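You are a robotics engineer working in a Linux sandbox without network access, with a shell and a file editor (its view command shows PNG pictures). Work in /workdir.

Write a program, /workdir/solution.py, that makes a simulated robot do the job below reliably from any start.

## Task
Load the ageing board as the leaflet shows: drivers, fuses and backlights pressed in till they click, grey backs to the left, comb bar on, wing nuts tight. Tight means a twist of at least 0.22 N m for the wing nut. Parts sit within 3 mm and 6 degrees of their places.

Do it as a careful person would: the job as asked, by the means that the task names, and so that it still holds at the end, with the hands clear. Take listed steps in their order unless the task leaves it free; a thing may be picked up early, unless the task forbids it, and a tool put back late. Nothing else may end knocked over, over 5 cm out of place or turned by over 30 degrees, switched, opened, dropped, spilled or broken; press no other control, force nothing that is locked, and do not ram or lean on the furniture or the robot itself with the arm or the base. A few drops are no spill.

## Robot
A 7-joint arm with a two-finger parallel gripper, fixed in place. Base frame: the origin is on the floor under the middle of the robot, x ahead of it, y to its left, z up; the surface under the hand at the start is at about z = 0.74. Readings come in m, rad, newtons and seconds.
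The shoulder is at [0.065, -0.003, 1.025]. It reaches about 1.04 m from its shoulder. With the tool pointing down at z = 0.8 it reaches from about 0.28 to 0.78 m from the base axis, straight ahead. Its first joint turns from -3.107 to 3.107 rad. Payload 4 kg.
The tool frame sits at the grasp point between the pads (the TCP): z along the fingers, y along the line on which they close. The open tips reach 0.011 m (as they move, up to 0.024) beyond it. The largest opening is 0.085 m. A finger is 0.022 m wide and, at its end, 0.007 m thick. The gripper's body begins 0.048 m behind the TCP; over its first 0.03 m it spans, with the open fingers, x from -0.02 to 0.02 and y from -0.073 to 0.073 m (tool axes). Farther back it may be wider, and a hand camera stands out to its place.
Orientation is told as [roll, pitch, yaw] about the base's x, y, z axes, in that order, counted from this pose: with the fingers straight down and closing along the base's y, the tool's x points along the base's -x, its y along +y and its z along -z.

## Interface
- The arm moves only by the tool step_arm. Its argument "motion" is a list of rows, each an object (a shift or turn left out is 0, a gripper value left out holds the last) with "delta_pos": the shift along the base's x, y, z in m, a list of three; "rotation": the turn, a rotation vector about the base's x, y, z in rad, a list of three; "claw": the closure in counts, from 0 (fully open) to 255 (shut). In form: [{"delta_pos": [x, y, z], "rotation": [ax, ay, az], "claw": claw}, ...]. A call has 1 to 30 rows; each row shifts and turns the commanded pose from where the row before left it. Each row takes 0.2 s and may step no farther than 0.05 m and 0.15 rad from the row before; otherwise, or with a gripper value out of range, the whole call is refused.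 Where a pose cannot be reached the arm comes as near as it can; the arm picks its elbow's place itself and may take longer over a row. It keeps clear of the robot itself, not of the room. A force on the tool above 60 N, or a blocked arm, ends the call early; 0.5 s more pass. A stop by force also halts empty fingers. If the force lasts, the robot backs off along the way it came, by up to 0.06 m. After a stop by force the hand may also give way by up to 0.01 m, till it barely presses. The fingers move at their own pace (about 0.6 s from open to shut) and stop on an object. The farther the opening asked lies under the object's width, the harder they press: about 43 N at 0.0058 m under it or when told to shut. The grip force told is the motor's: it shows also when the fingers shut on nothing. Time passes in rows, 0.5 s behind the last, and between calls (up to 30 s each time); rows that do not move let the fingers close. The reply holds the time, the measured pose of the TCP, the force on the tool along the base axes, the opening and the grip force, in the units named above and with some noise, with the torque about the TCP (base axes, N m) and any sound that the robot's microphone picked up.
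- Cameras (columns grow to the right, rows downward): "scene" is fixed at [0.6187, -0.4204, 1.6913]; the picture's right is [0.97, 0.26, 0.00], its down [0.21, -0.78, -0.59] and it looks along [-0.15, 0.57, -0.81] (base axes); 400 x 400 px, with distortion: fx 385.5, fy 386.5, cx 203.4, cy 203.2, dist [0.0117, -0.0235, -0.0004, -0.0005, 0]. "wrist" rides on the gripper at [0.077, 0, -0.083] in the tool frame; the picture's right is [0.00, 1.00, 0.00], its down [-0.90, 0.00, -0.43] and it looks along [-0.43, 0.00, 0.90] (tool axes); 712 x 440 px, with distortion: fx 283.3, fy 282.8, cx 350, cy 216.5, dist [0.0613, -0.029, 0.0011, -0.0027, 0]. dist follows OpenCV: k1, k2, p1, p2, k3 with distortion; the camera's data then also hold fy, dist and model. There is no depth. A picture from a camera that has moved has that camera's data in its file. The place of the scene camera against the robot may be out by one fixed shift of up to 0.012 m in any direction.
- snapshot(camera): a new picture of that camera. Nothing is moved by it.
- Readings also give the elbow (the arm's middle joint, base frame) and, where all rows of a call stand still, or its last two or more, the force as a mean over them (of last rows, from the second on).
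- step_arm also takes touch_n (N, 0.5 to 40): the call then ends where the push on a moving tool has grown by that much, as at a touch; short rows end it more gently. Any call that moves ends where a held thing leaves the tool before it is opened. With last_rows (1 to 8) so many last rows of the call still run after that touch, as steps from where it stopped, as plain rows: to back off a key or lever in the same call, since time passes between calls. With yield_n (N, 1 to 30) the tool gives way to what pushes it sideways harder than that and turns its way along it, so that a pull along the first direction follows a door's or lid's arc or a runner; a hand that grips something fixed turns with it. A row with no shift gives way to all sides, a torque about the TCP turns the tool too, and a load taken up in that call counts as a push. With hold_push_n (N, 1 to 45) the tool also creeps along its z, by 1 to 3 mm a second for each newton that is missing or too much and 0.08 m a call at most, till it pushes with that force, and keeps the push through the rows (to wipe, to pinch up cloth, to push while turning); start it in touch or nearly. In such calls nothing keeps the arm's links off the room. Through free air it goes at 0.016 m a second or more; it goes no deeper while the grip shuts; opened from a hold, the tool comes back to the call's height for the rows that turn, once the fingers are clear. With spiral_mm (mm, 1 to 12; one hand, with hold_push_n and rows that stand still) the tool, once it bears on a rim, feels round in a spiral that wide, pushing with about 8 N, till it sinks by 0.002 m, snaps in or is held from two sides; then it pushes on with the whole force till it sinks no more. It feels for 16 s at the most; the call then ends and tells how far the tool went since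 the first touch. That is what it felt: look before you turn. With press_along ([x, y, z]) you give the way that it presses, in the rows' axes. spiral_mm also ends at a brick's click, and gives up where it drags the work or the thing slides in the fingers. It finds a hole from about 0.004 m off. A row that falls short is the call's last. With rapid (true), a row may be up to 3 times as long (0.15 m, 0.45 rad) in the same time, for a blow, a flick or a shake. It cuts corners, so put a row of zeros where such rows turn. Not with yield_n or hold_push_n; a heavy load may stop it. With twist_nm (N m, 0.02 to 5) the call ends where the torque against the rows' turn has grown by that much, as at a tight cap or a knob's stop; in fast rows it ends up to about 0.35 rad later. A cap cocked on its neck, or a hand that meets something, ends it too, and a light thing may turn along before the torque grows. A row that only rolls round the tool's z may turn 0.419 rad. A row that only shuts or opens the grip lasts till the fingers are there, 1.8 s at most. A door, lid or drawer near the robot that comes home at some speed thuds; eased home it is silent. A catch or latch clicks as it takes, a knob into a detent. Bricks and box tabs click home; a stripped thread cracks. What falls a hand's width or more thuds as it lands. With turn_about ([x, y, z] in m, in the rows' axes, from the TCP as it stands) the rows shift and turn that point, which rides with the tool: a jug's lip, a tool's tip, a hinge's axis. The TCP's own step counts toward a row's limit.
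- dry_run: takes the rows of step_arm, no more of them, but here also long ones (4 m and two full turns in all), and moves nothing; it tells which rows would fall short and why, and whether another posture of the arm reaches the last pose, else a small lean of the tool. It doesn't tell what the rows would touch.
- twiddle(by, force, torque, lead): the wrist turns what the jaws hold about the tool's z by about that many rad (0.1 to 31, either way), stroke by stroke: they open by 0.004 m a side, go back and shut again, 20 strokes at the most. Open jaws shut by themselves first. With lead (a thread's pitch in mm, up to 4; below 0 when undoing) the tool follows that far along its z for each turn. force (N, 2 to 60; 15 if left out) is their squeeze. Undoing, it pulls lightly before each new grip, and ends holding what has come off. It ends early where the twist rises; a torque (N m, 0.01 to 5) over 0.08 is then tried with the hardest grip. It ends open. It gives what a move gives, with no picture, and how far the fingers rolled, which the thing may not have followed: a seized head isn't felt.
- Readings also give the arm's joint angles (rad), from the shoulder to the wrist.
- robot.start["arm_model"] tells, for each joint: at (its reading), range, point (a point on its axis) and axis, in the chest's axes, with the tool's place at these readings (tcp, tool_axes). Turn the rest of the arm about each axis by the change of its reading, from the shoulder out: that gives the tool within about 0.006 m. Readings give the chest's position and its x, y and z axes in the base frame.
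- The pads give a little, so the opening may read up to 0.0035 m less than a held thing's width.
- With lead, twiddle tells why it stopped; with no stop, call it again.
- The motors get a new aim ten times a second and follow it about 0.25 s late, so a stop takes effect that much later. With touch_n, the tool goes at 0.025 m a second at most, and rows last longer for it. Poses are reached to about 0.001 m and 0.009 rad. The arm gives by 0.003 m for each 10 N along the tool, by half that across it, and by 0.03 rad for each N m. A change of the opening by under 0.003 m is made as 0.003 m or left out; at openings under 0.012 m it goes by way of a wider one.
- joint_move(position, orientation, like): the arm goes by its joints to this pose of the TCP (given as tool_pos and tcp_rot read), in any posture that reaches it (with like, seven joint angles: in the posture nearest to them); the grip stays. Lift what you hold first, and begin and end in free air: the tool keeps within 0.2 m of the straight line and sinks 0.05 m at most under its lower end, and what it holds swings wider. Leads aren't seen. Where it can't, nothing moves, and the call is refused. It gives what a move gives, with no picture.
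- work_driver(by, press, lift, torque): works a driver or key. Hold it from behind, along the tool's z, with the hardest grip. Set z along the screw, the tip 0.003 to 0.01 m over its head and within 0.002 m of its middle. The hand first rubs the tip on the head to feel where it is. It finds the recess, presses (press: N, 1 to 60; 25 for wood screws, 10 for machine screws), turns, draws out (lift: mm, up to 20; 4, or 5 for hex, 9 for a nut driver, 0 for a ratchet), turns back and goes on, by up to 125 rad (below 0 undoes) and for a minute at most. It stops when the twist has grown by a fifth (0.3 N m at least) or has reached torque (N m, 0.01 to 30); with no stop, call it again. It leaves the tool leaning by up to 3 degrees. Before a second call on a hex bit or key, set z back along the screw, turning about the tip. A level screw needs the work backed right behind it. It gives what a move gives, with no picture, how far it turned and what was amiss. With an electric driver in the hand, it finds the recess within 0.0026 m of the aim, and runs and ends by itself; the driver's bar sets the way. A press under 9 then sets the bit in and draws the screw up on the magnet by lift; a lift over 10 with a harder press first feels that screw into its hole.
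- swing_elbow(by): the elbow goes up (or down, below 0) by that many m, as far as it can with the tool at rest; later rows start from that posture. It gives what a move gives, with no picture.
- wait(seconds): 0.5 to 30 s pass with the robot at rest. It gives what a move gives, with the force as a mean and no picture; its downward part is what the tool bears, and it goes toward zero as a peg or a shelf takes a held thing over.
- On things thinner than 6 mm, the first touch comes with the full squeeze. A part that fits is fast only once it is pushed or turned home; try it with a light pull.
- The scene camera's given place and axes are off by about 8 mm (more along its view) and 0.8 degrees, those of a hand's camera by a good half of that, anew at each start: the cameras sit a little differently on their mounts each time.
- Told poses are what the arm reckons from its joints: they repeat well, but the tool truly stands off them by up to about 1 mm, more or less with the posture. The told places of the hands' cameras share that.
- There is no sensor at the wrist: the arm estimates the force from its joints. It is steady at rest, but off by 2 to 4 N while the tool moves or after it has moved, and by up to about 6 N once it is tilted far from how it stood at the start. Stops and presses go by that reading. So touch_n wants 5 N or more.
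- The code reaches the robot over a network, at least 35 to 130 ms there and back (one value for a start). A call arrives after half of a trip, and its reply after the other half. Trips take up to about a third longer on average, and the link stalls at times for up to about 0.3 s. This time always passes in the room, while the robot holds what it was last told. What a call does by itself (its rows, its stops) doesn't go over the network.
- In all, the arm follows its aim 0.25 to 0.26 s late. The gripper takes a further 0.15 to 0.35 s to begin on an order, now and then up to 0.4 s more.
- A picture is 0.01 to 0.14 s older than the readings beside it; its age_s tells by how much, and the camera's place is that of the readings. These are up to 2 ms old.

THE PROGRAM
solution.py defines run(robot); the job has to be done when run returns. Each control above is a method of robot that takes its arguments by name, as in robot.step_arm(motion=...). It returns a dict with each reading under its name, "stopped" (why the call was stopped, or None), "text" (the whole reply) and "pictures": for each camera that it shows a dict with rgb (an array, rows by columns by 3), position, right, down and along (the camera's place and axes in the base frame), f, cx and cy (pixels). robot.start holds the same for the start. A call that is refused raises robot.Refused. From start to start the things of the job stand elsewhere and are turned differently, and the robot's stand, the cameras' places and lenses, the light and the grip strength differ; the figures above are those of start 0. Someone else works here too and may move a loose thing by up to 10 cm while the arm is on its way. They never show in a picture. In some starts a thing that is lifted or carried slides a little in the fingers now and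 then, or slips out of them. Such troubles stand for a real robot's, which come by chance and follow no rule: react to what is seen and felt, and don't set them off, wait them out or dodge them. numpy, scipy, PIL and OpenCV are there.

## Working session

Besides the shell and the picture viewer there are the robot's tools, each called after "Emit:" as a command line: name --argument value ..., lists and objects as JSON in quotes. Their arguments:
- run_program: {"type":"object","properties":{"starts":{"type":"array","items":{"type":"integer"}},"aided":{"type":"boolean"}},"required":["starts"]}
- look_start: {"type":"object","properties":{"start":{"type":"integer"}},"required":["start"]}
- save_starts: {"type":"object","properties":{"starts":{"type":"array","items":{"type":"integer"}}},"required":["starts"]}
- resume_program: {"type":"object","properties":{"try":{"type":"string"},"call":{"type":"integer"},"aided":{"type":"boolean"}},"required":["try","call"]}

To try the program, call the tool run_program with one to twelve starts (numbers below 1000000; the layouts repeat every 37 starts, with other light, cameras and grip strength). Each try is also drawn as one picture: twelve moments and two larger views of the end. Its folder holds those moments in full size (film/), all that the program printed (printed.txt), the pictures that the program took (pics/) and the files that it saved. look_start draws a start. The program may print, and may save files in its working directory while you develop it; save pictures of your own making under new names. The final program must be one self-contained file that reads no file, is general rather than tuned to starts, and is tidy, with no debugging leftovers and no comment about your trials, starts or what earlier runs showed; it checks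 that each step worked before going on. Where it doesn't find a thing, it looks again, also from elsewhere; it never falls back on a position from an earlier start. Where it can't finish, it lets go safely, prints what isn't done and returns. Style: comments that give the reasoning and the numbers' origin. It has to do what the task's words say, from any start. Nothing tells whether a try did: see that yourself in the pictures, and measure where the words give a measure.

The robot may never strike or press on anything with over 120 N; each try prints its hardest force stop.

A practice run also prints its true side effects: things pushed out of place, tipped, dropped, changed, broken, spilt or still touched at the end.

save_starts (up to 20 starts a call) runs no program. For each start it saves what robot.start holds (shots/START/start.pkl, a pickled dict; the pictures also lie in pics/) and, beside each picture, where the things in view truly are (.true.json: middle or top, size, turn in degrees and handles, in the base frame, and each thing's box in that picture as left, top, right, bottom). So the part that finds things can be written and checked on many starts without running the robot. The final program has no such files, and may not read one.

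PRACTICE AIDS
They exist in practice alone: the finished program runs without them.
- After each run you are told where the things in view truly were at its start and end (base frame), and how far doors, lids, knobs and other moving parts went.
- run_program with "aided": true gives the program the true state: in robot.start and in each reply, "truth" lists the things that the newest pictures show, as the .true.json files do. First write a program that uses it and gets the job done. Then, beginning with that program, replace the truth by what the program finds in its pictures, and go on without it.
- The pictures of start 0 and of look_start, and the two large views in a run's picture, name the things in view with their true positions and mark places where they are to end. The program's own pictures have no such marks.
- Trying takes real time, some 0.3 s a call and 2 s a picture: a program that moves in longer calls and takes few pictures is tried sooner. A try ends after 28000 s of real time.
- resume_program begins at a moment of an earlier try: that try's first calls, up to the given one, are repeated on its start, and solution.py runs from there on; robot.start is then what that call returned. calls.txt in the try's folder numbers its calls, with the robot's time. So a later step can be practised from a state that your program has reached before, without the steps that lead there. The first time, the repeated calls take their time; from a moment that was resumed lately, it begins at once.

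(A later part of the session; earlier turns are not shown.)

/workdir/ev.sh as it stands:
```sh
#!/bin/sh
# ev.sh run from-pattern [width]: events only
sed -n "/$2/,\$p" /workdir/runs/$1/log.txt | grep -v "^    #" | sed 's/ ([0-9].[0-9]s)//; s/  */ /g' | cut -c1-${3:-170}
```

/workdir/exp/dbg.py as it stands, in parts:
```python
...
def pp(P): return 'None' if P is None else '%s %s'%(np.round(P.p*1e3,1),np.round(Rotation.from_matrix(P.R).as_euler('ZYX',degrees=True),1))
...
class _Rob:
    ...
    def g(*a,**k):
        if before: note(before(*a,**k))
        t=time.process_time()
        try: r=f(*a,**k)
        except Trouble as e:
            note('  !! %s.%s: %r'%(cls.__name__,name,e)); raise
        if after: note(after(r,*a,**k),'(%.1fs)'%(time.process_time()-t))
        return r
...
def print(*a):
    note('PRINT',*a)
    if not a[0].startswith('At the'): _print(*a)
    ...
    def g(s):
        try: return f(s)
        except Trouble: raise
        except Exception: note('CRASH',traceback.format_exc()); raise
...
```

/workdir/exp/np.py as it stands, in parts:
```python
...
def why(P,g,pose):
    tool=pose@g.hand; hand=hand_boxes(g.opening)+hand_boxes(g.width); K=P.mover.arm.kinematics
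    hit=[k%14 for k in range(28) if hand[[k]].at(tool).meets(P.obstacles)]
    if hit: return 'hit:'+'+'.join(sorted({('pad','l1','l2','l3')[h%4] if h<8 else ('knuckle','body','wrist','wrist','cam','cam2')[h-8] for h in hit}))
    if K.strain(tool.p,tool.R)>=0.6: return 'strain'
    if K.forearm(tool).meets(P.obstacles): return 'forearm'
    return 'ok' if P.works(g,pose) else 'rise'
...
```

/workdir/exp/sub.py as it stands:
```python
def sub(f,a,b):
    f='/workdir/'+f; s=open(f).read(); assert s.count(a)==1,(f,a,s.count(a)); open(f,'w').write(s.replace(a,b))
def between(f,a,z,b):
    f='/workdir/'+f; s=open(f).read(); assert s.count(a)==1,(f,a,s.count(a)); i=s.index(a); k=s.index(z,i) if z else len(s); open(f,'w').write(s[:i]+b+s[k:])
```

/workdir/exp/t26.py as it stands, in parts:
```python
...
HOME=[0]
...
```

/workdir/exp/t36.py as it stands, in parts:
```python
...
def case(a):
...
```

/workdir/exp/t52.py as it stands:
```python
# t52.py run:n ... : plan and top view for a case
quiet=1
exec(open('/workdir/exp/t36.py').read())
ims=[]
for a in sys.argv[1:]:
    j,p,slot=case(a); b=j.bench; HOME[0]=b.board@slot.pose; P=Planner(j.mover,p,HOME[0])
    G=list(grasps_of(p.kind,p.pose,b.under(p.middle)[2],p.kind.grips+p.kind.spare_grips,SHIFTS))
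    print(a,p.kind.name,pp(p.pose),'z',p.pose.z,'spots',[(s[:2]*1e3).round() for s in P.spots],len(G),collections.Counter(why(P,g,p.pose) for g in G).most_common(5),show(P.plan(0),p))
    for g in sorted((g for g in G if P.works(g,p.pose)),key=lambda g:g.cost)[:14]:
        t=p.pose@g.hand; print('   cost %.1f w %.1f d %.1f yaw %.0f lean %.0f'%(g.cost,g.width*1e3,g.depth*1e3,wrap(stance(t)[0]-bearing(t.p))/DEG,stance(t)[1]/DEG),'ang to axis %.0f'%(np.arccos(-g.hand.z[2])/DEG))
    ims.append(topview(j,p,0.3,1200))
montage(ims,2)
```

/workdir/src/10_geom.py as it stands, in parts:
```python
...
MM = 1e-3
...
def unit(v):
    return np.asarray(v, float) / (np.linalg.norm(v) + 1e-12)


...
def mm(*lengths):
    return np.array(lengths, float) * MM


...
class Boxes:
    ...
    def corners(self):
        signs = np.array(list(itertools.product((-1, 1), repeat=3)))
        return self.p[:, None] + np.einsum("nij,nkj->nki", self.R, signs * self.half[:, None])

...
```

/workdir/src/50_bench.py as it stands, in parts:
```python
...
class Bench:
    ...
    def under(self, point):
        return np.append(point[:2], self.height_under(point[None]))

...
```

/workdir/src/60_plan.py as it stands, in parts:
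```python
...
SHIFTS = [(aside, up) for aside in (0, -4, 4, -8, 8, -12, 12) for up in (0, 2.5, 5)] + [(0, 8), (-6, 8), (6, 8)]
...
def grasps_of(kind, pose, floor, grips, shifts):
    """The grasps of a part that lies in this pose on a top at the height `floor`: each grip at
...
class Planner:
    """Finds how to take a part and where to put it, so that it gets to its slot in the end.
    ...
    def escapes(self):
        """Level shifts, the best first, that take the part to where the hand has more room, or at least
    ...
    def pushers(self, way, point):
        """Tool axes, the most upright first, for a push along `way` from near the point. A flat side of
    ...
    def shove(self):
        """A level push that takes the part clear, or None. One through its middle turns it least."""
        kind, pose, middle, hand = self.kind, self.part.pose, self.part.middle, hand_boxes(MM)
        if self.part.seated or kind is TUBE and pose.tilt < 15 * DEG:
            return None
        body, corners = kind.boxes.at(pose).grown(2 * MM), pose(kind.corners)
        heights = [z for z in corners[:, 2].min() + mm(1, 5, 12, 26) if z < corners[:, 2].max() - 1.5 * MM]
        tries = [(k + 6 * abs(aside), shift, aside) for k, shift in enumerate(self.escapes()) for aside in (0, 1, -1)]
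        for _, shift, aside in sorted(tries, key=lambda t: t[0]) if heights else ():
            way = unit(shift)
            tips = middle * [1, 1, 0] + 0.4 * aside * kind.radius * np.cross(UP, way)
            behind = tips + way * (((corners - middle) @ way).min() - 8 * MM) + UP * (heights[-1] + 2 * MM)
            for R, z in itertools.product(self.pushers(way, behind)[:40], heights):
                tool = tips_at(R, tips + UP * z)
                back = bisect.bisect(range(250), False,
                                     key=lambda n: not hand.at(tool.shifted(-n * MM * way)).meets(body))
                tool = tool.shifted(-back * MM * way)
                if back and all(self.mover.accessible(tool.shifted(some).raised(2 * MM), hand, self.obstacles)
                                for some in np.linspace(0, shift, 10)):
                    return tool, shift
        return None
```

```bash
cd /workdir && cat src/30_arm.py
```

```text
# ---------------------------------------------------------------- the arm

TOOL_DOWN = np.diag([-1.0, 1.0, -1.0])      # the tool's axes at roll = pitch = yaw = 0
DOWN = [0.0, 0.0, -1.0]
FULL_OPEN = 0.0853
WRIST = 0.31                                # from the TCP back to where the wrist bends (arm_model)
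CAMERA = np.array([0.077, 0.0, -0.083])     # the hand camera's place in the tool frame


def tip_reach(width):
    """How far the finger tips stand beyond the TCP. The fingers swing on 57.5 mm links, which
    gives the stated 11 mm when open and 24 mm when shut."""
    return np.sqrt(0.0575 ** 2 - (width / 2 - 0.0056) ** 2) - 0.033


@functools.lru_cache(maxsize=256)
def hand_boxes(width):
    """The hand in the tool frame, as measured by lowering it onto a stud: for each finger the pad, two
    steps of its backing and its link; then the knuckles, the gripper's body, the round wrist (two boxes
    crosswise), the hand camera and the arm's own camera housing."""
    y, tip, body = width / 2 / MM, tip_reach(width) / MM, 63 + 10 * (width / FULL_OPEN) ** 2
    fingers = [box((-x, x), (s * (y + inner), s * (y + outer)), (tip - back, tip - front)) for s in (-1, 1)
               for x, inner, outer, front, back in ((11, 0, 7.5, 0, 39), (11, 3, 11.5, 6, 13), (13.5, 3, 15.5, 13, 39),
                                                    (16, 1, 33, 39, 59))]
    return Boxes.around(*fingers, centred(0, 0, 16, min(y + 42, body), (-50, tip - 59)),
                        centred(0, 0, 20, body, (-78, -48)),
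                        centred(0, 0, 50, 36, (-360, -76)), centred(0, 0, 36, 50, (-360, -76)),
                        box((40, 105), (-28, 28), (-112, -57)), box((40, 86), (-45, 45), (-190, -135)))


# Of the hand's boxes: the fingers, all behind them, what the hand camera sees, and what may be lowest.
FINGERS, BEHIND, IN_VIEW, LOWEST = slice(8), slice(8, None), slice(10), [0, 4, 10, 12]


def hand_axes(side, lean=0.0):
    """Tool axes with the camera on the level side `side`; lean > 0 swings the fingers that way."""
    x = level(side)
    y = np.cross(-UP, x)
    return turn(y * lean) @ np.column_stack([x, y, -UP])


def tips_at(R, point):
    """The tool's pose with axes R that has the shut finger tips (22 by 15 mm) standing on the point.
    If they lean, they stand on a corner."""
    return pose_with(R, UP * tip_reach(0), point + UP * (np.abs(R[2, :2]) @ mm(11, 7.5)))


def rising(tool):
    """The steepest way up that slides along the pads' faces."""
    return unit(UP - tool.y[2] * tool.y)


def backed(tool, distance):
    return tool.shifted(distance * rising(tool))


def stance(pose):
    """The yaw and lean of hand_axes that come nearest to the pose, and the turn left over."""
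    side = level(np.cross(pose.y, -UP))
    lean = np.arctan2(pose.z @ side, -pose.z[2])
    return bearing(side), lean, hand_axes(side, lean).T @ pose.R


def sweep(a, b, bulge, step=0.03, swing=0.12):
    """Poses on the way from a to b. The wrist goes round the base on an arc, which bulges outwards by
    so much. The hand yaws the way round that keeps its camera from passing the robot's side, where
    the last joint ends."""
    ends = []
    for pose in (a, b):
        yaw, lean, rest = stance(pose)
        wrist = pose.p - WRIST * pose.z
        ends.append([span(wrist), bearing(wrist), pose.p[2], wrap(yaw - bearing(wrist)), lean,
                     *Rotation.from_matrix(rest).as_rotvec()])

    def poses(count):
        for k, (radius, out, z, yaw, lean, *rest) in enumerate(np.linspace(*ends, count + 1)):
            R, radius = hand_axes(heading(out + yaw), lean) @ turn(rest), radius + bulge * np.sin(np.pi * k / count)
            yield Pose([*(radius * heading(out) + WRIST * R[:, 2])[:2], z], R)

    trial = list(poses(10))
    pace = max(max(np.linalg.norm(q.p - p.p) / step, np.linalg.norm(turn_between(p.R, q.R)) / swing)
               for p, q in zip(trial, trial[1:]))
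    return list(poses(int(10 * pace) + 1))


class Kinematics:
    """The arm's joint angles with the elbow at its highest, where the third joint is at 0."""

    def __init__(self, start):
        chest = Pose(start["chest position"], np.array(start["chest axes"]).T)
        first, shoulder, _, elbow, _, wrist, _ = chest(start["arm_model"]["point"])
        self.shoulder = np.append(first[:2], shoulder[2])
        self.upper, self.lower = np.linalg.norm(elbow - shoulder), np.linalg.norm(wrist - elbow)

    def angles(self, p, R):
        """The seven angles for a tool pose, or for arrays of poses; NaN where the arm is too short."""
        x, y, z = np.moveaxis(p - WRIST * R[..., 2] - self.shoulder, -1, 0)
        bend = (x * x + y * y + z * z - self.upper ** 2 - self.lower ** 2) / (2 * self.upper * self.lower)
        q1, q4 = np.arctan2(y, x), np.arccos(np.where(np.abs(bend) < 1, bend, np.nan))
        q2 = np.arctan2(np.hypot(x, y), z) - np.arctan2(self.lower * np.sin(q4), self.upper + self.lower * np.cos(q4))
        # The last three joints are the Euler angles of the tool in a frame whose z is the forearm.
        forearm = Rotation.from_euler("ZY", np.nan_to_num(np.stack([q1, q2 + q4], -1))).as_matrix()
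        M = forearm.swapaxes(-1, -2) @ R
        return np.stack([q1, q2, 0 * q1, q4, -np.arctan2(M[..., 1, 2], M[..., 0, 2]),
                         np.arccos(np.clip(M[..., 2, 2], -1, 1)), np.arctan2(M[..., 2, 1], M[..., 2, 0])], -1)

    def strain(self, p, R):
        """Grows as the joints near their ends, and is infinite at them. A nearly straight elbow cannot
        follow small corrections, and a nearly straight wrist may flip over."""
        q = self.angles(p, R)[..., 3:]
        outside = np.abs(q - [1.475, 0, 1.1, 0]) - [0.775, 1.6, 0.6, 2.4]       # of the ranges that are easy
        strain = 0.05 * (q[..., 1] ** 2 + q[..., 3] ** 2) + np.maximum(outside, 0) @ [2, 2, 3, 2]
        return np.where((outside < [0.2, 0.5, 0.25, 0.5]).all(-1), strain, np.inf)

    def forearm(self, tool):
        """A box round the arm from the elbow to the wrist."""
        q = self.angles(tool.p, tool.R)
        frame = Pose(tool.p - WRIST * tool.z, turn(UP * q[0]) @ turn(EY * (q[1] + q[3])))
        return Boxes.around(box((-50, 50), (-50, 50), (-self.lower / MM, 0))).at(frame)


class Arm:
    """Moves by poses instead of rows, and keeps the last readings, the sounds heard and the twists felt.

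    The arm follows its commanded pose with a dead band of 1 mm and 0.009 rad. Rows are counted
    from that commanded pose, so it is tracked here as `aim`; counting from the measured pose
    would add the dead band twice.
    """

    STILL = {"delta_pos": [0.0, 0.0, 0.0]}
    GIVE, SWAY = 0.46 * MM, 0.15 * MM       # the arm yields upwards and outwards by this for each newton of a push

    def __init__(self, robot):
        self.robot, self.reply = robot, robot.start
        self.kinematics = Kinematics(robot.start)
        self.aim, self.sounds, self.twists = self.pose, "", []

    @property
    def pose(self):
        return Pose(self.reply["tool_pos"],
                    Rotation.from_euler("xyz", self.reply["tcp_rot"]).as_matrix() @ TOOL_DOWN)

    @property
    def width(self):
        return self.reply["width"]

    @property
    def force(self):
        return np.array(self.reply.get("mean force", self.reply["contact_force"]))

    @property
    def joints(self):
        return np.array(self.reply["joint angles"])

    def call(self, name, **arguments):
        try:
            self.reply = getattr(self.robot, name)(**arguments)
        except self.robot.Refused as refusal:
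            raise Trouble(f"{name} was refused: {refusal}") from None
        self.sounds += str(self.reply.get("heard", ""))
        self.twists.append(self.reply["wrist_torque"][2])
        return self.reply["stopped"]

    def rows(self, rows, **options):
        """Runs rows in as many calls as they need. Returns why it stopped early, or None."""
        for k in range(0, len(rows), 30):
            for row in rows[k:k + 30]:
                self.aim = self.aim.nudged(row.get("delta_pos", [0.0] * 3) + row.get("rotation", [0.0] * 3))
            stopped = self.call("step_arm", motion=rows[k:k + 30], **options)
            if "out of reach" in self.reply["text"]:
                self.aim = self.pose
                raise Trouble("the arm does not reach")
            if stopped:
                return stopped
        return None

    def path(self, poses, step=0.048, swing=0.148):
        """Rows from the commanded pose through the given poses in straight lines."""
        rows, last = [], self.aim
        for pose in poses:
            shift, rotation = pose.p - last.p, turn_between(last.R, pose.R)
            n = int(max(np.linalg.norm(shift) / step, np.linalg.norm(rotation) / swing)) + 1
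            rows += [{"delta_pos": (shift / n).tolist(), "rotation": (rotation / n).tolist()}] * n
            last = pose
        return rows

    def move(self, *poses, step=0.048, opening=None):
        """A move through free air."""
        rows = self.path(poses, step) + [self.STILL] * 3       # the arm takes a second to settle
        if opening is not None:
            rows[0] = dict(rows[0], claw=self.claw(opening))
        stopped = self.rows(rows)
        off = np.concatenate([self.pose.p - self.aim.p, turn_between(self.aim.R, self.pose.R)])
        if stopped:
            self.aim = self.pose
            raise Trouble(f"a move was stopped: {stopped}")
        # Beyond the dead band the commanded pose is not where it was thought to be.
        if np.linalg.norm(off[:3]) > 2.5 * MM or np.linalg.norm(off[3:]) > 0.025:
            self.aim = self.pose
        else:
            self.aim = self.aim.nudged(0.2 * off)

    def climb(self, z):
        """Goes straight up to the height z, or as far as the joints and the robot's own body let it."""
        with contextlib.suppress(Trouble):
            self.move(self.aim.raised(max(0, z - self.aim.p[2])))

    def lower(self, z, touch, way=UP):
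        """Goes down along the line `way` to the height z, or till it meets `touch` newtons. Returns by
        how much it stayed above z."""
        def level_with(height):
            return self.aim.shifted(way * (height - self.aim.p[2]) / way[2])

        if self.rows(self.path([level_with(z)], 4 * MM), touch_n=touch):
            self.aim = level_with(self.pose.p[2])
        return self.pose.p[2] - z

    def press(self, force, rows=(STILL,) * 5, **options):
        """Pushes straight down through the rows. Returns why it stopped early, or None.
        A spiral leaves the aim where the tool is."""
        stopped = self.rows(list(rows), hold_push_n=force, press_along=DOWN, **options)
        base = self.pose if options else self.aim
        self.aim = base.raised(self.pose.p[2] - self.GIVE * self.force[2] - base.p[2])
        return stopped

    @staticmethod
    def roll_rows(angle, pace):
        n = int(abs(angle) / pace) + 1
        return [{"rotation": [0.0, 0.0, angle / n]}] * n

    def roll(self, angle, pace=0.14, **options):
        """Turns about the upright by `pace` rad a row. Returns why it stopped early, or None."""
        stopped = self.rows(self.roll_rows(angle, pace), **options)
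        if stopped:
            self.aim = self.pose
        return stopped

    def push(self, force):
        """Brings the downward push to `force`. Unlike a press it does not follow a thing that gives way,
        and it makes up for the sway, which would jam a part in its socket."""
        shift = (self.force[2] - force) * (self.GIVE * UP + self.SWAY * level(self.aim.p))
        self.rows(self.path([self.aim.shifted(shift)], 4 * MM) + [self.STILL] * 3)

    def ease_off(self):
        """Takes the push away without pulling. Up to 4 N may be the reading's own error."""
        for _ in range(3):
            if self.force[2] > 4:
                self.push(2)

    def raise_elbow(self):
        """Rows let the elbow drift sideways, and in the end the wrist's joints run out of travel."""
        if abs(self.joints[2]) > 0.45 and self.joints[1] > 0.2:
            self.call("swing_elbow", by=0.3)

    @property
    def twisted(self):
        """Whether the wrist has flipped over, which turns its first and last joints by half a turn."""
        return np.abs(self.joints - self.kinematics.angles(self.aim.p, self.aim.R))[4:].max() > 2

    def joint_move(self, pose, like):
        angles = Rotation.from_matrix(pose.R @ TOOL_DOWN).as_euler("xyz")
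        self.call("joint_move", position=pose.p.tolist(), orientation=angles.tolist(), like=list(map(float, like)))
        self.aim = self.pose

    @staticmethod
    def claw(opening):
        return int(np.clip(round((FULL_OPEN - opening) * 3000), 0, 255))    # 3 counts to the mm

    def grip(self, opening):
        self.rows([{"claw": self.claw(opening)}, self.STILL])
```

```bash
cd /workdir && cat > exp/t71.py <<'E'
quiet=1
exec(open('/workdir/exp/t36.py').read())
for a in sys.argv[1:]:
    j,p,slot=case(a); b=j.bench; HOME[0]=b.board@slot.pose; P=Planner(j.mover,p,HOME[0])
    G=list(grasps_of(p.kind,p.pose,b.under(p.middle)[2],p.kind.grips+p.kind.spare_grips,SHIFTS))
    C=collections.Counter((round(g.width*1e3),why(P,g,p.pose)) for g in G)
    print(a,[(k,v) for k,v in C.most_common() if k[1].count('+')<2])
E
python exp/t71.py 044s207:568 044s207:583 044s207:642; grep -n "def why" -A16 exp/t26.py; cat exp/slips.py; python exp/slips.py | tail -70 | cut -c1-150
```

```text
044s207:568 [((38, 'hit:l1+pad'), 30)]
044s207:583 [((3, 'hit:l1+pad'), 97), ((3, 'hit:pad'), 85), ((3, 'hit:l2+pad'), 24), ((3, 'hit:l3+pad'), 20), ((3, 'hit:body+pad'), 16), ((3, 'hit:cam+pad'), 12), ((3, 'strain'), 8), ((3, 'hit:body'), 2), ((3, 'hit:l1+l2'), 2), ((3, 'hit:pad+wrist'), 2)]
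044s207:642 [((3, 'hit:l1+pad'), 90), ((3, 'hit:pad'), 23), ((3, 'hit:l2+pad'), 14), ((3, 'hit:cam+pad'), 6), ((3, 'hit:pad+wrist'), 4)]
import re,glob,sys
for d in sorted(glob.glob('/workdir/runs/02[2-9]*')+glob.glob('/workdir/runs/0[3-9]*')):
    if len(sys.argv)>1 and not any(a in d for a in sys.argv[1:]): continue
    try: L=open(d+'/log.txt').read().split('\n')
    except: continue
    slot=None; g=None; picks=0; ev=[]
    for i,l in enumerate(L):
        if l.startswith('== '): slot=l[3:]
        if l.startswith('  plan') and 'NONE' not in l: picks+=1; g=None; shut=False
        m=re.match(r'    #(\d+) (\S+).* t=(\d+) p=\[(.*?)\].* w=(\S+)',l)
        if m and slot:
            if g is None and m[2].startswith('2') and len(m[2])==1: g=(int(m[1]),int(m[3]),[float(x) for x in m[4].split()])
            if 'left the tool' in l and g:
                p=[float(x) for x in m[4].split()]
                ev.append('%s pick%d +%dcalls +%ds dxy=%.0f dz=%.0f'%(slot[:18],picks,int(m[1])-g[0],int(m[3])-g[1],((p[0]-g[2][0])**2+(p[1]-g[2][1])**2)**.5,p[2]-g[2][2]))
    print(d.split('/')[-1],'picks',picks,'|',' | '.join(ev))
034_start131 picks 35 | white driver pick2 +6calls +14s dxy=453 dz=49 | fuse of the orange pick12 +2calls +5s dxy=264 dz=90
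034_start134 picks 34 | white driver pick2 +3calls +6s dxy=138 dz=47 | fuse of the white  pick10 +2calls +4s dxy=199 dz=38 | white backlight 2 pick17 
035_start117 picks 7 | white backlight 1 pick3 +1calls +1s dxy=1 dz=36
035_start126 picks 11 | fuse of the white  pick1 +3calls +7s dxy=281 dz=40 | white backlight 1 pick7 +1calls +1s dxy=0 dz=34
036_start148 picks 26 | 
036_start149 picks 26 | 
036_start150 picks 24 | 
036_start151 picks 26 | 
036_start152 picks 25 | 
036_start153 picks 30 | 
036_start154 picks 23 | 
036_start155 picks 31 | fuse of the green  pick8 +2calls +5s dxy=209 dz=38 | white backlight 1 pick13 +4calls +8s dxy=187 dz=43 | left spacer tube pic
036_start156 picks 27 | 
036_start157 picks 29 | left wing nut pick24 +6calls +12s dxy=531 dz=43
036_start158 picks 43 | green driver pick4 +3calls +4s dxy=75 dz=105 | green driver pick6 +2calls +3s dxy=1 dz=46 | fuse of the green  pick12 +2calls 
036_start159 picks 26 | 
037_start160 picks 31 | green driver pick3 +9calls +14s dxy=132 dz=37 | green backlight 3 pick16 +1calls +1s dxy=2 dz=36 | left wing nut pick25 +4call
038_start161 picks 30 | 
038_start162 picks 37 | white backlight 2 pick15 +1calls +2s dxy=1 dz=36 | orange backlight 2 pick22 +4calls +10s dxy=412 dz=123
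038_start163 picks 38 | 
038_start164 picks 30 | 
038_start165 picks 26 | 
038_start166 picks 30 | 
038_start167 picks 26 | 
038_start168 picks 36 | fuse of the orange pick10 +1calls +1s dxy=1 dz=35 | white backlight 1 pick12 +7calls +12s dxy=187 dz=20 | white backlight 1 pi
038_start169 picks 27 | 
038_start170 picks 29 | 
038_start171 picks 26 | 
039_start163 picks 85 | 
039_start185 picks 27 | 
039_start186 picks 27 | 
039_start187 picks 25 | fuse of the orange pick9 +1calls +2s dxy=4 dz=35
039_start188 picks 25 | 
039_start189 picks 27 | orange driver pick5 +4calls +8s dxy=284 dz=40 | fuse of the green  pick9 +1calls +2s dxy=3 dz=34
039_start190 picks 26 | 
039_start191 picks 23 | 
039_start192 picks 36 | orange backlight 2 pick18 +7calls +14s dxy=411 dz=36 | right wing nut pick32 +6calls +9s dxy=191 dz=18
039_start193 picks 29 | 
039_start194 picks 27 | 
039_start195 picks 36 | white driver pick5 +7calls +15s dxy=37 dz=42 | green driver pick9 +6calls +11s dxy=252 dz=40 | comb bar pick28 +2calls +4s dxy
040_start163 picks 29 | 
040_start196 picks 26 | 
040_start197 picks 29 | green backlight 1 pick14 +3calls +6s dxy=200 dz=142
040_start198 picks 28 | 
040_start199 picks 0 | 
040_start200 picks 53 | fuse of the white  pick9 +1calls +2s dxy=3 dz=34 | green backlight 2 pick17 +3calls +6s dxy=248 dz=48 | left spacer tube pick2
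040_start201 picks 33 | fuse of the white  pick9 +2calls +3s dxy=79 dz=36 | fuse of the white  pick11 +3calls +6s dxy=133 dz=49 | orange backlight 2 p
040_start202 picks 25 | 
040_start203 picks 30 | white backlight 2 pick12 +1calls +1s dxy=1 dz=35 | left wing nut pick24 +3calls +7s dxy=132 dz=41
040_start204 picks 29 | fuse of the white  pick8 +2calls +5s dxy=200 dz=38
040_start205 picks 31 | white driver pick2 +3calls +7s dxy=276 dz=44 | left wing nut pick27 +7calls +11s dxy=348 dz=16
040_start206 picks 26 | 
044_start200 picks 34 | left wing nut pick25 +1calls +1s dxy=2 dz=19 | right wing nut pick31 +4calls +9s dxy=355 dz=45
044_start207 picks 36 | white driver pick1 +4calls +8s dxy=230 dz=51 | fuse of the white  pick8 +2calls +4s dxy=214 dz=37 | white backlight 3 pick16 +
044_start208 picks 26 | 
044_start226 picks 27 | green driver pick4 +5calls +7s dxy=180 dz=35
044_start227 picks 30 | left wing nut pick25 +8calls +18s dxy=819 dz=18
044_start233 picks 29 | fuse of the orange pick10 +1calls +1s dxy=1 dz=35 | orange backlight 3 pick20 +4calls +8s dxy=325 dz=101
044_start236 picks 42 | green driver pick6 +4calls +9s dxy=313 dz=97 | green driver pick8 +1calls +1s dxy=0 dz=35 | comb bar pick27 +3calls +4s dxy=12
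044_start238 picks 28 | 
044_start243 picks 30 | orange backlight 3 pick19 +3calls +5s dxy=132 dz=48 | left spacer tube pick22 +2calls +5s dxy=218 dz=108
044_start244 picks 28 | 
044_start245 picks 25 | 
044_start272 picks 38 | fuse of the white  pick11 +1calls +2s dxy=2 dz=35 | comb bar pick32 +1calls +1s dxy=1 dz=36
045_start236 picks 6 | 
046_start243 picks 3 | comb bar pick1 +1calls +1s dxy=1 dz=35
047_start243 picks 1 | 
048_start243 picks 1 | 
049_start243 picks 3 | 
050_start245 picks 6 | 
```

```bash
cd /workdir && for r in 032 033 034 036 037 038 039 040 044; do python sm.py $r | grep "card\|##" | awk '/^##/{h=$2;next}{print h,$0}' | cut -c1-210; done; cat sm.py | head -40
```

```text
033_start120   orange card 3 #476: (w3 d10.9 0>-0H) slip#482 x0.94 (w38 d9.9 -10>-6H) 
033_start129   green card 1 #420: (w3 d10.9 0>-0H) slip#426 x0.92 (w3 d11.0 -5>-5H) 
033_start129   orange card 1 #501: (w3 d10.9 0>-0H) slip#506 x0.90 (w3 d10.9 -5>-5H) 
033_start129   orange card 2 #537: (w3 d10.9 0>-0H) slip#543 x0.96 (w3 d10.9 -5>-5H) 
034_start123   white card 1 #396: (w3 d10.9 0>-0H) slip#405 x0.85 (w38 d5.3 40r-5>-44H) slip#429 x0.90 (w38 d3.5 -5>-20s) x0.88 (w38 d1.5 50>-40s) (w3 d10.6 5>5H) 
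034_start123   orange card 1 #598: (w3 d10.9 0>-0H) slip#604 x0.91 (w38 d10.9 -0>4H) 
034_start126   green card 1 #385: (w3 d10.9 0>0H) miss miss miss !does not go in#431 x0.93 (w3 d10.9 0>-22s) (w3 d10.9 0>0H) miss pushF !is not all the way down#518 x0.82 (w38 d2.4 -0>0s) slip#533 x0.80 (w38 d2
034_start131   white card 2 #480: (w3 d10.9 -0>0H) miss miss 
034_start134   white card 2 #451: (w3 d10.9 -0>-0H) slip#460 x0.94 (w3 d10.6 5>-8H) 
034_start134   white card 3 #485: (w3 d10.9 -0>-0H) slip#491 x0.95 (w3 d10.7 5>5H) 
034_start134   green card 1 #522: (w3 d10.9 -0>-0H) slip#528 x0.94 (w38 d10.8 -10>-15H) 
036_start155   white card 1 #388: (w3 d10.9 0>-0H) slip#397 x0.97 (w38 d3.2 35>-44s) (w38 d10.4 -10>-10H) 
036_start158   white card 3 #512: (w3 d10.9 0>-0H) slip#518 x0.98 (w3 d10.6 5>5H) 
036_start158   green card 2 #569: (w3 d10.9 0>-0H) slip#578 x0.89 (w3 d1.9 -15r49>-10s) x0.92 (w38 d2.4 -0>-0s) x0.86 (w38 d1.7 65>-25s) (w3 d10.9 0>-0H) 
036_start158   orange card 1 #708: (w3 d10.9 0>-0H) !is not where it was#710 x0.89 (w3 d10.9 -5>-5H) 
037_start160   green card 3 #416: (w3 d10.9 0>-0H) slip#422 x0.98 (w3 d10.7 10>10H) 
038_start162   white card 2 #392: (w3 d10.9 -0>-0H) slip#398 x0.95 (w38 d10.8 5>1H) 
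038_start162   orange card 2 #530: (w3 d10.9 -0>-0H) slip#539 x0.89 NOPLAN NOPLAN NOPLAN NOPLAN SHOVE x0.66 NOPLAN NOPLAN NOPLAN NOPLAN SHOVE x0.85 NOPLAN NOPLAN NOPLAN NOPLAN SHOVE x0.88 (w38 d1.7 65>-25s) ...
038_start168   white card 1 #342: (w3 d10.9 -0>-0H) !is not in the fingers as i#355 x0.86 (w38 d1.6 -30>60H) slip#375 x0.82 (w38 d1.6 -30>60H) miss miss !the arm was blocked#426 x0.82 (w38 d1.6 -30>60H) 
038_start168   green card 1 #514: (w3 d10.9 -0>-0H) slip#523 x0.89 (w38 d2.1 5>5s) x0.84 (w38 d1.6 55>-35s) (w3 d10.9 -0>-0H) 
039_start192   orange card 2 #471: (w3 d10.9 0>-0H) slip#483 x0.95 (w3 d10.8 -0>0s) x0.97 (w3 d10.9 60>-30s) x0.98 (w3 d8.8 -20>21H) 
040_start197   green card 1 #380: (w3 d10.9 0>-0H) slip#388 x0.31 x0.45 x0.44 x x0.85 (w3 d9.1 10>10s) x0.98 (w3 d7.5 60>-30s) (w3 d10.7 10>10H) 
040_start200   green card 2 #431: (w3 d10.9 -0>-0H) slip#440 x0.82 NOPLAN NOPLAN NOPLAN NOPLAN SHOVE x0.82 NOPLAN NOPLAN NOPLAN NOPLAN SHOVE x0.80 NOPLAN NOPLAN NOPLAN NOPLAN SHOVE x0.84 NOPLAN ...(w3 d10.9 -0>
040_start201   orange card 2 #564: (w3 d10.9 0>-0H) slip#570 x1.00 (w3 d10.9 0r5>-2H) 
040_start203   white card 2 #379: (w3 d10.9 -0>-0H) slip#385 x0.94 (w3 d10.9 -15>-15H) 
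044_start207   white card 3 #437: (w3 d10.9 0>-0H) slip#443 x0.96 (w38 d10.8 -5>-9H) 
044_start207   orange card 2 #555: (w3 d10.9 0>-0H) slip#563 x0.85 NOPLAN NOPLAN NOPLAN NOPLAN SHOVE x0.81 NOPLAN NOPLAN NOPLAN NOPLAN SHOVE x0.84 NOPLAN NOPLAN NOPLAN NOPLAN SHOVE x0.88 NOPLAN ...(w3 d10.5 55>
044_start233   orange card 3 #512: (w3 d10.9 -0>-0H) slip#521 x0.92 (w38 d1.6 -30>60s) (w3 d10.9 -15>-15H) 
044_start243   orange card 3 #485: (w3 d10.9 -0>-0H) slip#493 x0.93 (w38 d1.7 -30>60s) (w3 d10.6 5>5H) 
import sys,re,glob
# sm.py run...: one line for each slot that had a trouble
for pat in sys.argv[1:]:
  for d in sorted(glob.glob('/workdir/runs/%s*'%pat)):
    t=open(d+'/log.txt').read(); last=re.findall(r' t=(\d+)',t)
    print('##',d.split('/')[-1],'t',last[-1],'unwinds',t.count('UNWIND'),'forcestops',t.count('passed its limit'),'Traceback'*('Traceback' in t))
    for sec in t.split('\n== ')[1:]:
        L=sec.split('\n'); ev=[]; n=None; n0=None; best=None
        for l in L[1:]:
            m=re.match(r'    #(\d+)',l)
            if m: n=m[1]; n0=n0 or n; continue
            if l.startswith('  DROP'): ev.append('DROP'+l.split()[1][0])
            elif l.startswith('  !!'):
                x=re.sub(r".*Trouble\(.",'',l); x=re.sub(r'a move was stopped: (stopped in row \d+: )?|; the comm.*|.\)$','',x)
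                x='slip' if 'left the tool' in x and 'harness' not in x else None if 'harness' in x else '!'+re.sub(r'the (\w+ )?(driver|fuse( of the \w+ zone)?|backlight( \d)?|wing nut|spacer tube|comb bar) ?','',x)[:26]
                if x and (not ev or ev[-1].split('#')[0]!=x): ev.append(x+'#'+str(n))
            elif l.startswith('  drag'): ev.append('noshove' if 'None' in l else 'SHOVE')
            elif l.startswith('  topple'): ev.append('TOPPLE')
            elif l.startswith('  examine'): ev.append('x')
            elif l.startswith('  match'):
                m=re.search(r'score (\S+) \[(.*?)\] \[(.*?)\]',l); s=float(m[1])
                if s>0.3 and ev and (ev[-1]=='x' or ev[-1][0]=='x' and s>float(ev[-1][1:4])): ev[-1]='x%3.0f'%(s*100) if 0 else 'x%.2f'%s
            elif l.startswith('  plan'):
                m=re.search(r'w=(\d+)/\d+ d=(\S+) yaw \S+ lean (\S+) roll (\S+) -> (\w+) yaw \S+ lean (\S+)',l)
                ev.append('(w%s d%s %s%s>%s%s)'%(m[1],m[2],m[3],'' if abs(int(m[4]))<5 else 'r'+m[4],m[6],m[5][0]) if m else 'NOPLAN')
            elif l.startswith('  seat') and ' False ' in l: ev.append('miss')
            elif l.startswith('  push_home'): ev.append('push'+l.split()[1][0])
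            elif l.startswith('FAILED'): ev.append('FAILED')
        if any(e[0] in '!mpFNsS' for e in ev) or sum(e[0]=='x' for e in ev)>1+sum(e[0]=='(' for e in ev):
            out=[]
            for e in ev:
                if len(out)<22: out.append(e)
            print('  %s #%s:'%(L[0].replace('backlight','card').replace('of the ',''),n0),' '.join(out) ,'...'+ev[-1] if len(ev)>22 else '')
```

```bash
cd /workdir && ./ev.sh 038_start162 "orange backlight 2" 130 | grep "ENTER\|drag\|plan back\|PRINT\|==" | sed -n '1,/orange backlight 3/p'; ./ev.sh 040_start200 "green backlight 2" 130 | grep "ENTER\|drag\|plan back\|PRINT\|==" | sed -n '1,/green backlight 3/p'; python exp/t52.py 038s162:539 040s200:440 | cut -c1-100
```

```text
== orange backlight 2
 plan backlight w=3/14 d=10.9 yaw -26 lean -0 roll 0 -> HOME yaw 11 lean -0 at [556. 375. 763.] tilt 0
PRINT At the orange backlight 2: a move was stopped: stopped in row 13: the held thing left the tool; the commanded pose is now th
 ENTER orange backlight [560.5 364.5 777.5] [ 23.5 5.3 101.8]
 drag ('[534.9 360.6 794.8] [ -44.7 3.1 -168.4]', array([ 14., -14., 0.]))
 ENTER orange backlight [564.2 358.7 774.5] [ 21.8 4.3 100.3]
 drag ('[546. 357. 795.7] [-156. 24.6 152.8]', array([ 10., -17., 0.]))
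 ENTER orange backlight [567.6 348.9 773. ] [ 22.9 4.4 101. ]
 drag ('[550.1 347.5 793.2] [-156. 24.6 152.8]', array([ 60., -104., 0.]))
 ENTER orange backlight [567.8 346.4 762.9] [23.4 -0. 90. ]
 plan backlight w=38/48 d=1.7 yaw 90 lean 65 roll -0 -> stage yaw 68 lean -25 at [240. 530. 744.] tilt 0
 plan backlight w=3/14 d=10.9 yaw -20 lean -0 roll 0 -> HOME yaw 11 lean -0 at [556. 375. 763.] tilt 0
PRINT At the orange backlight 2: the backlight is not where it was.
 ENTER orange backlight [254.5 517.4 781. ] [ 45.6 -0.3 -115.3]
 plan backlight w=38/48 d=6.4 yaw 66 lean 15 roll -0 -> stage yaw 22 lean 15 at [450. 583. 782.] tilt 115
 ENTER orange backlight [448.2 574.4 741.4] [-14.4 -0. -90. ]
 plan backlight w=38/48 d=2.0 yaw 23 lean 5 roll -0 -> stage yaw 92 lean 5 at [741. -22. 744.] tilt 90
 ENTER orange backlight [740.9 -22.9 741.4] [ 1.4 0. -90. ]
 plan backlight w=38/48 d=2.2 yaw -92 lean 5 roll 0 -> stage yaw -62 lean 5 at [762. -16. 744.] tilt 90
 ENTER orange backlight [762. -16. 741.5] [ 31.3 -0. -90. ]
 plan backlight w=38/48 d=1.6 yaw -61 lean 50 roll 0 -> stage yaw -109 lean -40 at [240. 530. 744.] tilt 0
 plan backlight w=3/14 d=10.7 yaw -20 lean 20 roll 0 -> HOME yaw 11 lean 20 at [556. 375. 763.] tilt 0
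== orange backlight 3
== green backlight 2
 plan backlight w=3/14 d=10.9 yaw -25 lean -0 roll -0 -> HOME yaw 14 lean -0 at [536. 323. 763.] tilt 0
PRINT At the green backlight 2: a move was stopped: stopped in row 12: the held thing left the tool; the commanded pose is now the
 ENTER green backlight [416.1 497.5 744.9] [-16.3 -15.6 81.4]
 drag ('[360.6 441.8 775.7] [ 135. 0. -180.]', array([85., 85., 0.]))
 ENTER green backlight [417.4 497.1 745.9] [-18. -16.6 81.9]
 drag ('[359.9 441.1 776.4] [ 135. 0. -180.]', array([85., 85., 0.]))
 ENTER green backlight [417.4 497. 746. ] [-18.1 -16.6 81.8]
 drag ('[359.1 440.3 776.5] [ 135. 0. -180.]', array([85., 85., 0.]))
 ENTER green backlight [417.7 497. 745.7] [-18.5 -16.5 81.9]
 drag ('[359.1 440.4 776.2] [ 135. 0. -180.]', array([85., 85., 0.]))
 ENTER green backlight [417.8 497. 746. ] [-18.9 -16.7 82. ]
 plan backlight w=38/44 d=1.8 yaw 23 lean 10 roll 17 -> stage yaw -63 lean 18 at [180. 693. 744.] tilt 90
 ENTER green backlight [180.6 693.9 741.2] [-71.6 0. 90. ]
 plan backlight w=38/48 d=1.7 yaw -64 lean 65 roll 0 -> stage yaw 72 lean -25 at [283. 522. 744.] tilt 0
 plan backlight w=3/14 d=10.9 yaw -16 lean -0 roll -0 -> HOME yaw 14 lean -0 at [536. 323. 763.] tilt 0
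== green backlight 3
038s162:539 backlight [560.5 364.5 777.5] [ 23.5   5.3 101.8] z [ 0.373 -0.905 -0.204] spots [array(
040s200:440 backlight [416.1 497.5 744.9] [-16.3 -15.6  81.4] z [-0.316 -0.938  0.144] spots [array(
```

View /workdir/v/a.png

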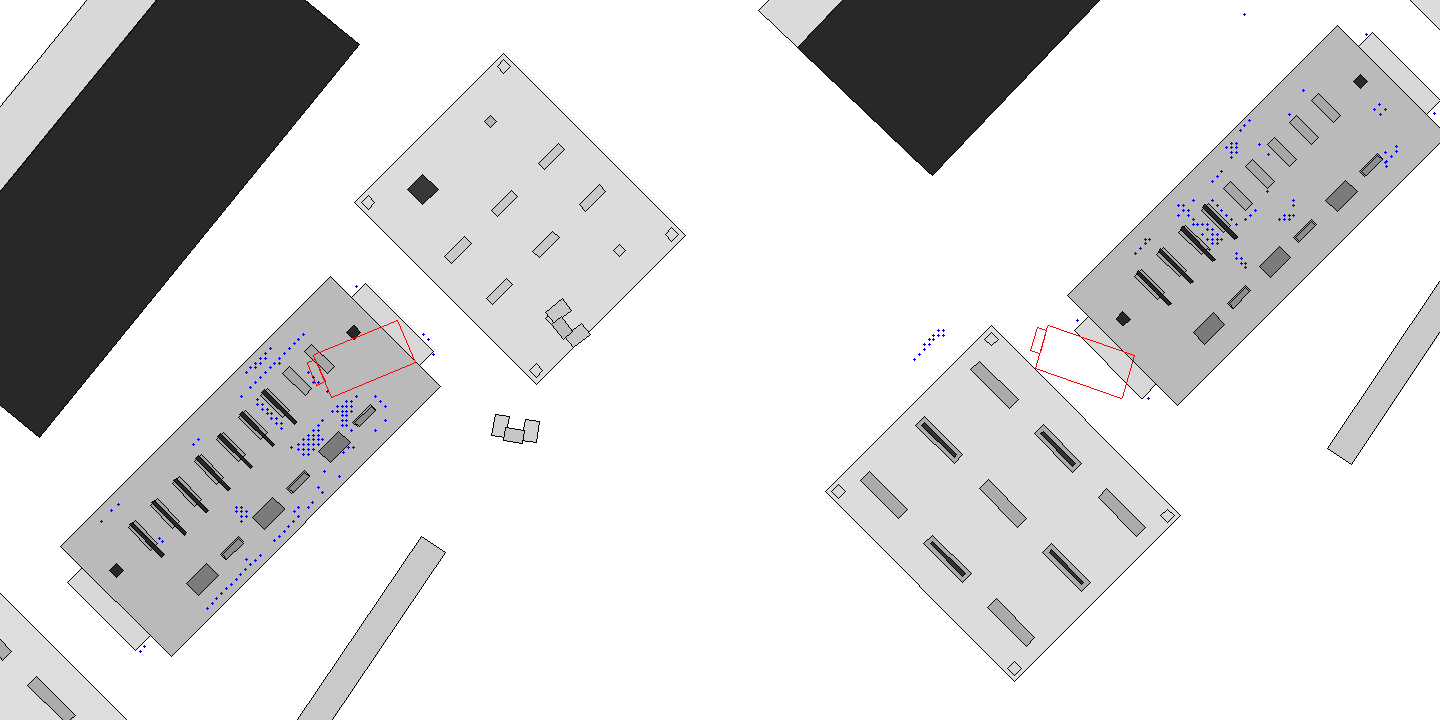

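```bash
cd /workdir && cp -r src old/src_050 && cat > /tmp/e.py <<'E'
exec(open('/workdir/exp/sub.py').read())
f='src/60_plan.py'
sub(f,"""        heights = [z for z in corners[:, 2].min() + mm(1, 5, 12, 26) if z < corners[:, 2].max() - 1.5 * MM]
""","""        top = corners[:, 2].max()
        heights = [z for z in corners[:, 2].min() + mm(1, 5, 12, 26) if z < top - 1.5 * MM]
""")
sub(f,"""            for R, z in itertools.product(self.pushers(way, behind)[:40], heights):
""","""            # Tips that catch less than 4 mm of the part may ride over it, so that comes last.
            stands = itertools.product(self.pushers(way, behind)[:40], heights)
            for R, z in sorted(stands, key=lambda stand: stand[1] > top - 4 * MM):
""")
E
python /tmp/e.py; cat > exp/t72.py <<'E'
quiet=1
exec(open('/workdir/exp/t36.py').read())
for a in sys.argv[1:]:
    j,p,slot=case(a); b=j.bench; HOME[0]=b.board@slot.pose; P=Planner(j.mover,p,HOME[0])
    for k in range(4):
        t=time.time(); d=P.shove()
        print(a,d and (pp(d[0]),(d[1]*1e3).round()),'%.0fs'%(time.time()-t))
        p.pushes.append((p.middle,unit(d[1])))
E
python exp/t72.py 044s207:568 044s207:583 044s207:597 044s207:642
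```

```text
044s207:568 ('[469.9 140.8 782.2] [-134.7   -3.1  168.4]', array([ 13., -13.,   0.])) 2s
044s207:568 ('[503.   42.9 771.8] [ 89.4   8.5 171.5]', array([ 0., 40.,  0.])) 2s
044s207:568 ('[506.6 154.3 782.4] [  90.  -12. -180.]', array([ -0., -64.,   0.])) 2s
044s207:568 ('[529.3 131.9 775.9] [ -59.4   10.4 -173.9]', array([-16., -10.,   0.])) 2s
044s207:583 ('[507.8  68.8 793.7] [ -0.   0. 180.]', array([  0., 120.,   0.])) 2s
044s207:583 ('[507.8 160.8 793.7] [ -0.   0. 180.]', array([ -0., -70.,   0.])) 2s
044s207:583 ('[473.1  80.2 793.7] [ 45.   0. 180.]', array([16., 16.,  0.])) 2s
044s207:583 ('[514.1 108.5 793.7] [ 135.    0. -180.]', array([-14.,  14.,   0.])) 2s
044s207:597 ('[506.6  58.  780.5] [ 90.   0. 180.]', array([ 0., 20.,  0.])) 3s
044s207:597 ('[528.1  69.2 780.5] [ 135.    0. -180.]', array([-16.,  16.,   0.])) 5s
044s207:597 ('[537.2 134.3 770.5] [-165.   -0.  156.]', array([-18.,  -5.,   0.])) 7s
044s207:597 ('[488.1  57.9 783.6] [ 129.   -24.6 -152.8]', array([11., 11.,  0.])) 9s
044s207:642 ('[512.  107.2 793.5] [ 105.    0. -180.]', array([-9., 33.,  0.])) 2s
044s207:642 ('[507.6 170.6 795.1] [  0.3  -3.1 168.4]', array([ -0., -43.,   0.])) 1s
044s207:642 ('[476.1 110.  793.5] [ 15.   0. 180.]', array([18.,  5.,  0.])) 1s
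044s207:642 ('[479.4  67.7 793.5] [ 60.   0. 180.]', array([10., 16.,  0.])) 2s
```

```bash
cd /workdir && cp old/src_050/60_plan.py src/60_plan.py && cat > /tmp/e.py <<'E'
exec(open('/workdir/exp/sub.py').read())
f='src/60_plan.py'
sub(f,"""        heights = [z for z in corners[:, 2].min() + mm(1, 5, 12, 26) if z < corners[:, 2].max() - 1.5 * MM]
        tries = [(k + 6 * abs(aside), shift, aside) for k, shift in enumerate(self.escapes()) for aside in (0, 1, -1)]
        for _, shift, aside in sorted(tries, key=lambda t: t[0]) if heights else ():
""","""        # The tips go as high as they must to pass over things. If they catch little of the part they may ride over it.
        levels = corners[:, 2].min() + mm(1, 5, 12, 26)
        catch = np.digitize(corners[:, 2].max() - levels, mm(1.5, 4))
        tries = [(k + 6 * abs(aside) - 30 * grade, shift, aside, levels[catch == grade])
                 for k, shift in enumerate(self.escapes()) for aside in (0, 1, -1) for grade in set(catch) - {0}]
        for _, shift, aside, heights in sorted(tries, key=lambda t: t[0]):
""")
E
python /tmp/e.py; python exp/t72.py 044s207:568 044s207:583 044s207:597 044s207:642; grep -n "def mm" -A4 src/10_geom.py; ./ev.sh 050_start245 "best" 170 | grep "plan\|PRINT\|ENTER"
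```

```text
044s207:568 ('[469.9 140.8 782.2] [-134.7   -3.1  168.4]', array([ 13., -13.,   0.])) 2s
044s207:568 ('[503.   42.9 771.8] [ 89.4   8.5 171.5]', array([ 0., 40.,  0.])) 2s
044s207:568 ('[506.6 154.3 782.4] [  90.  -12. -180.]', array([ -0., -64.,   0.])) 2s
044s207:568 ('[525.  126.5 780.6] [-75.   0. 180.]', array([-15.,  -4.,   0.])) 3s
044s207:583 ('[522.8  58.8 772.7] [ 105.    0. -180.]', array([-5., 19.,  0.])) 3s
044s207:583 ('[488.5  55.  782.8] [ 129.   -24.6 -152.8]', array([16., 16.,  0.])) 6s
044s207:583 ('[534.1 130.9 781. ] [-107.8   -8.8 -144.9]', array([-18.,   5.,   0.])) 9s
044s207:583 ('[522.8  58.8 772.7] [ 105.    0. -180.]', array([-5., 19.,  0.])) 8s
044s207:597 ('[506.6  58.  780.5] [ 90.   0. 180.]', array([ 0., 20.,  0.])) 3s
044s207:597 ('[528.1  69.2 780.5] [ 135.    0. -180.]', array([-16.,  16.,   0.])) 6s
044s207:597 ('[537.2 134.3 770.5] [-165.   -0.  156.]', array([-18.,  -5.,   0.])) 8s
044s207:597 ('[488.1  57.9 783.6] [ 129.   -24.6 -152.8]', array([11., 11.,  0.])) 11s
044s207:642 ('[488.9  58.2 782.6] [ 129.   -24.6 -152.8]', array([11., 11.,  0.])) 7s
044s207:642 ('[512.5  59.2 781.7] [  89.4   -8.5 -171.5]', array([ 0., 20.,  0.])) 4s
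044s207:642 ('[539.9 137.4 768.5] [ -90.    0. -180.]', array([-19.,   0.,   0.])) 5s
044s207:642 ('[531.   66.8 770.5] [  44.5   -6.  -169.6]', array([-13.,  13.,   0.])) 10s
80:def mm(*lengths):
81-    return np.array(lengths, float) * MM
82-
83-
84-class Pose:
 ENTER blue comb bar [ 786.3 -229.9 751.7] [-15.1 -0. 90. ]
 plan comb bar w=14/20 d=5.0 yaw 2 lean 20 roll 0 -> stage yaw 110 lean 27 at [421. 209. 749.] tilt 45
PRINT At the comb bar: there is no clear way for the hand.
 ENTER blue comb bar [ 786.6 -229.7 751.8] [-15. 0. 90.]
 plan comb bar w=14/20 d=5.0 yaw 2 lean 20 roll 0 -> stage yaw 110 lean 27 at [421. 209. 749.] tilt 45
PRINT At the comb bar: the comb bar is not where it was.
 ENTER blue comb bar [ 785.2 -146.3 751.8] [-13.2 0. 90. ]
 plan comb bar w=14/20 d=5.5 yaw -2 lean 15 roll -0 -> stage yaw 117 lean 21 at [449. 152. 749.] tilt 45
PRINT At the comb bar: there is no clear way for the hand.
 ENTER blue comb bar [ 785.4 -146.6 751.8] [-13.3 0. 90. ]
 plan comb bar w=14/20 d=5.0 yaw -2 lean 20 roll -0 -> stage yaw 110 lean 27 at [421. 209. 749.] tilt 45
PRINT At the comb bar: there is no clear way for the hand.
 ENTER blue comb bar [ 785.9 -146.6 751.8] [-13.3 0. 90. ]
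 plan comb bar w=14/20 d=5.6 yaw -2 lean 10 roll -0 -> stage yaw -71 lean 14 at [400. 188. 749.] tilt 45
 ENTER blue comb bar [402.5 190.6 739.8] [135.1 0. 0. ]
 plan comb bar w=24/34 d=4.7 yaw 110 lean -20 roll 0 -> HOME yaw -76 lean -20 at [536. 324. 843.] tilt 0
PRINT Not done: left wing nut, right wing nut
```

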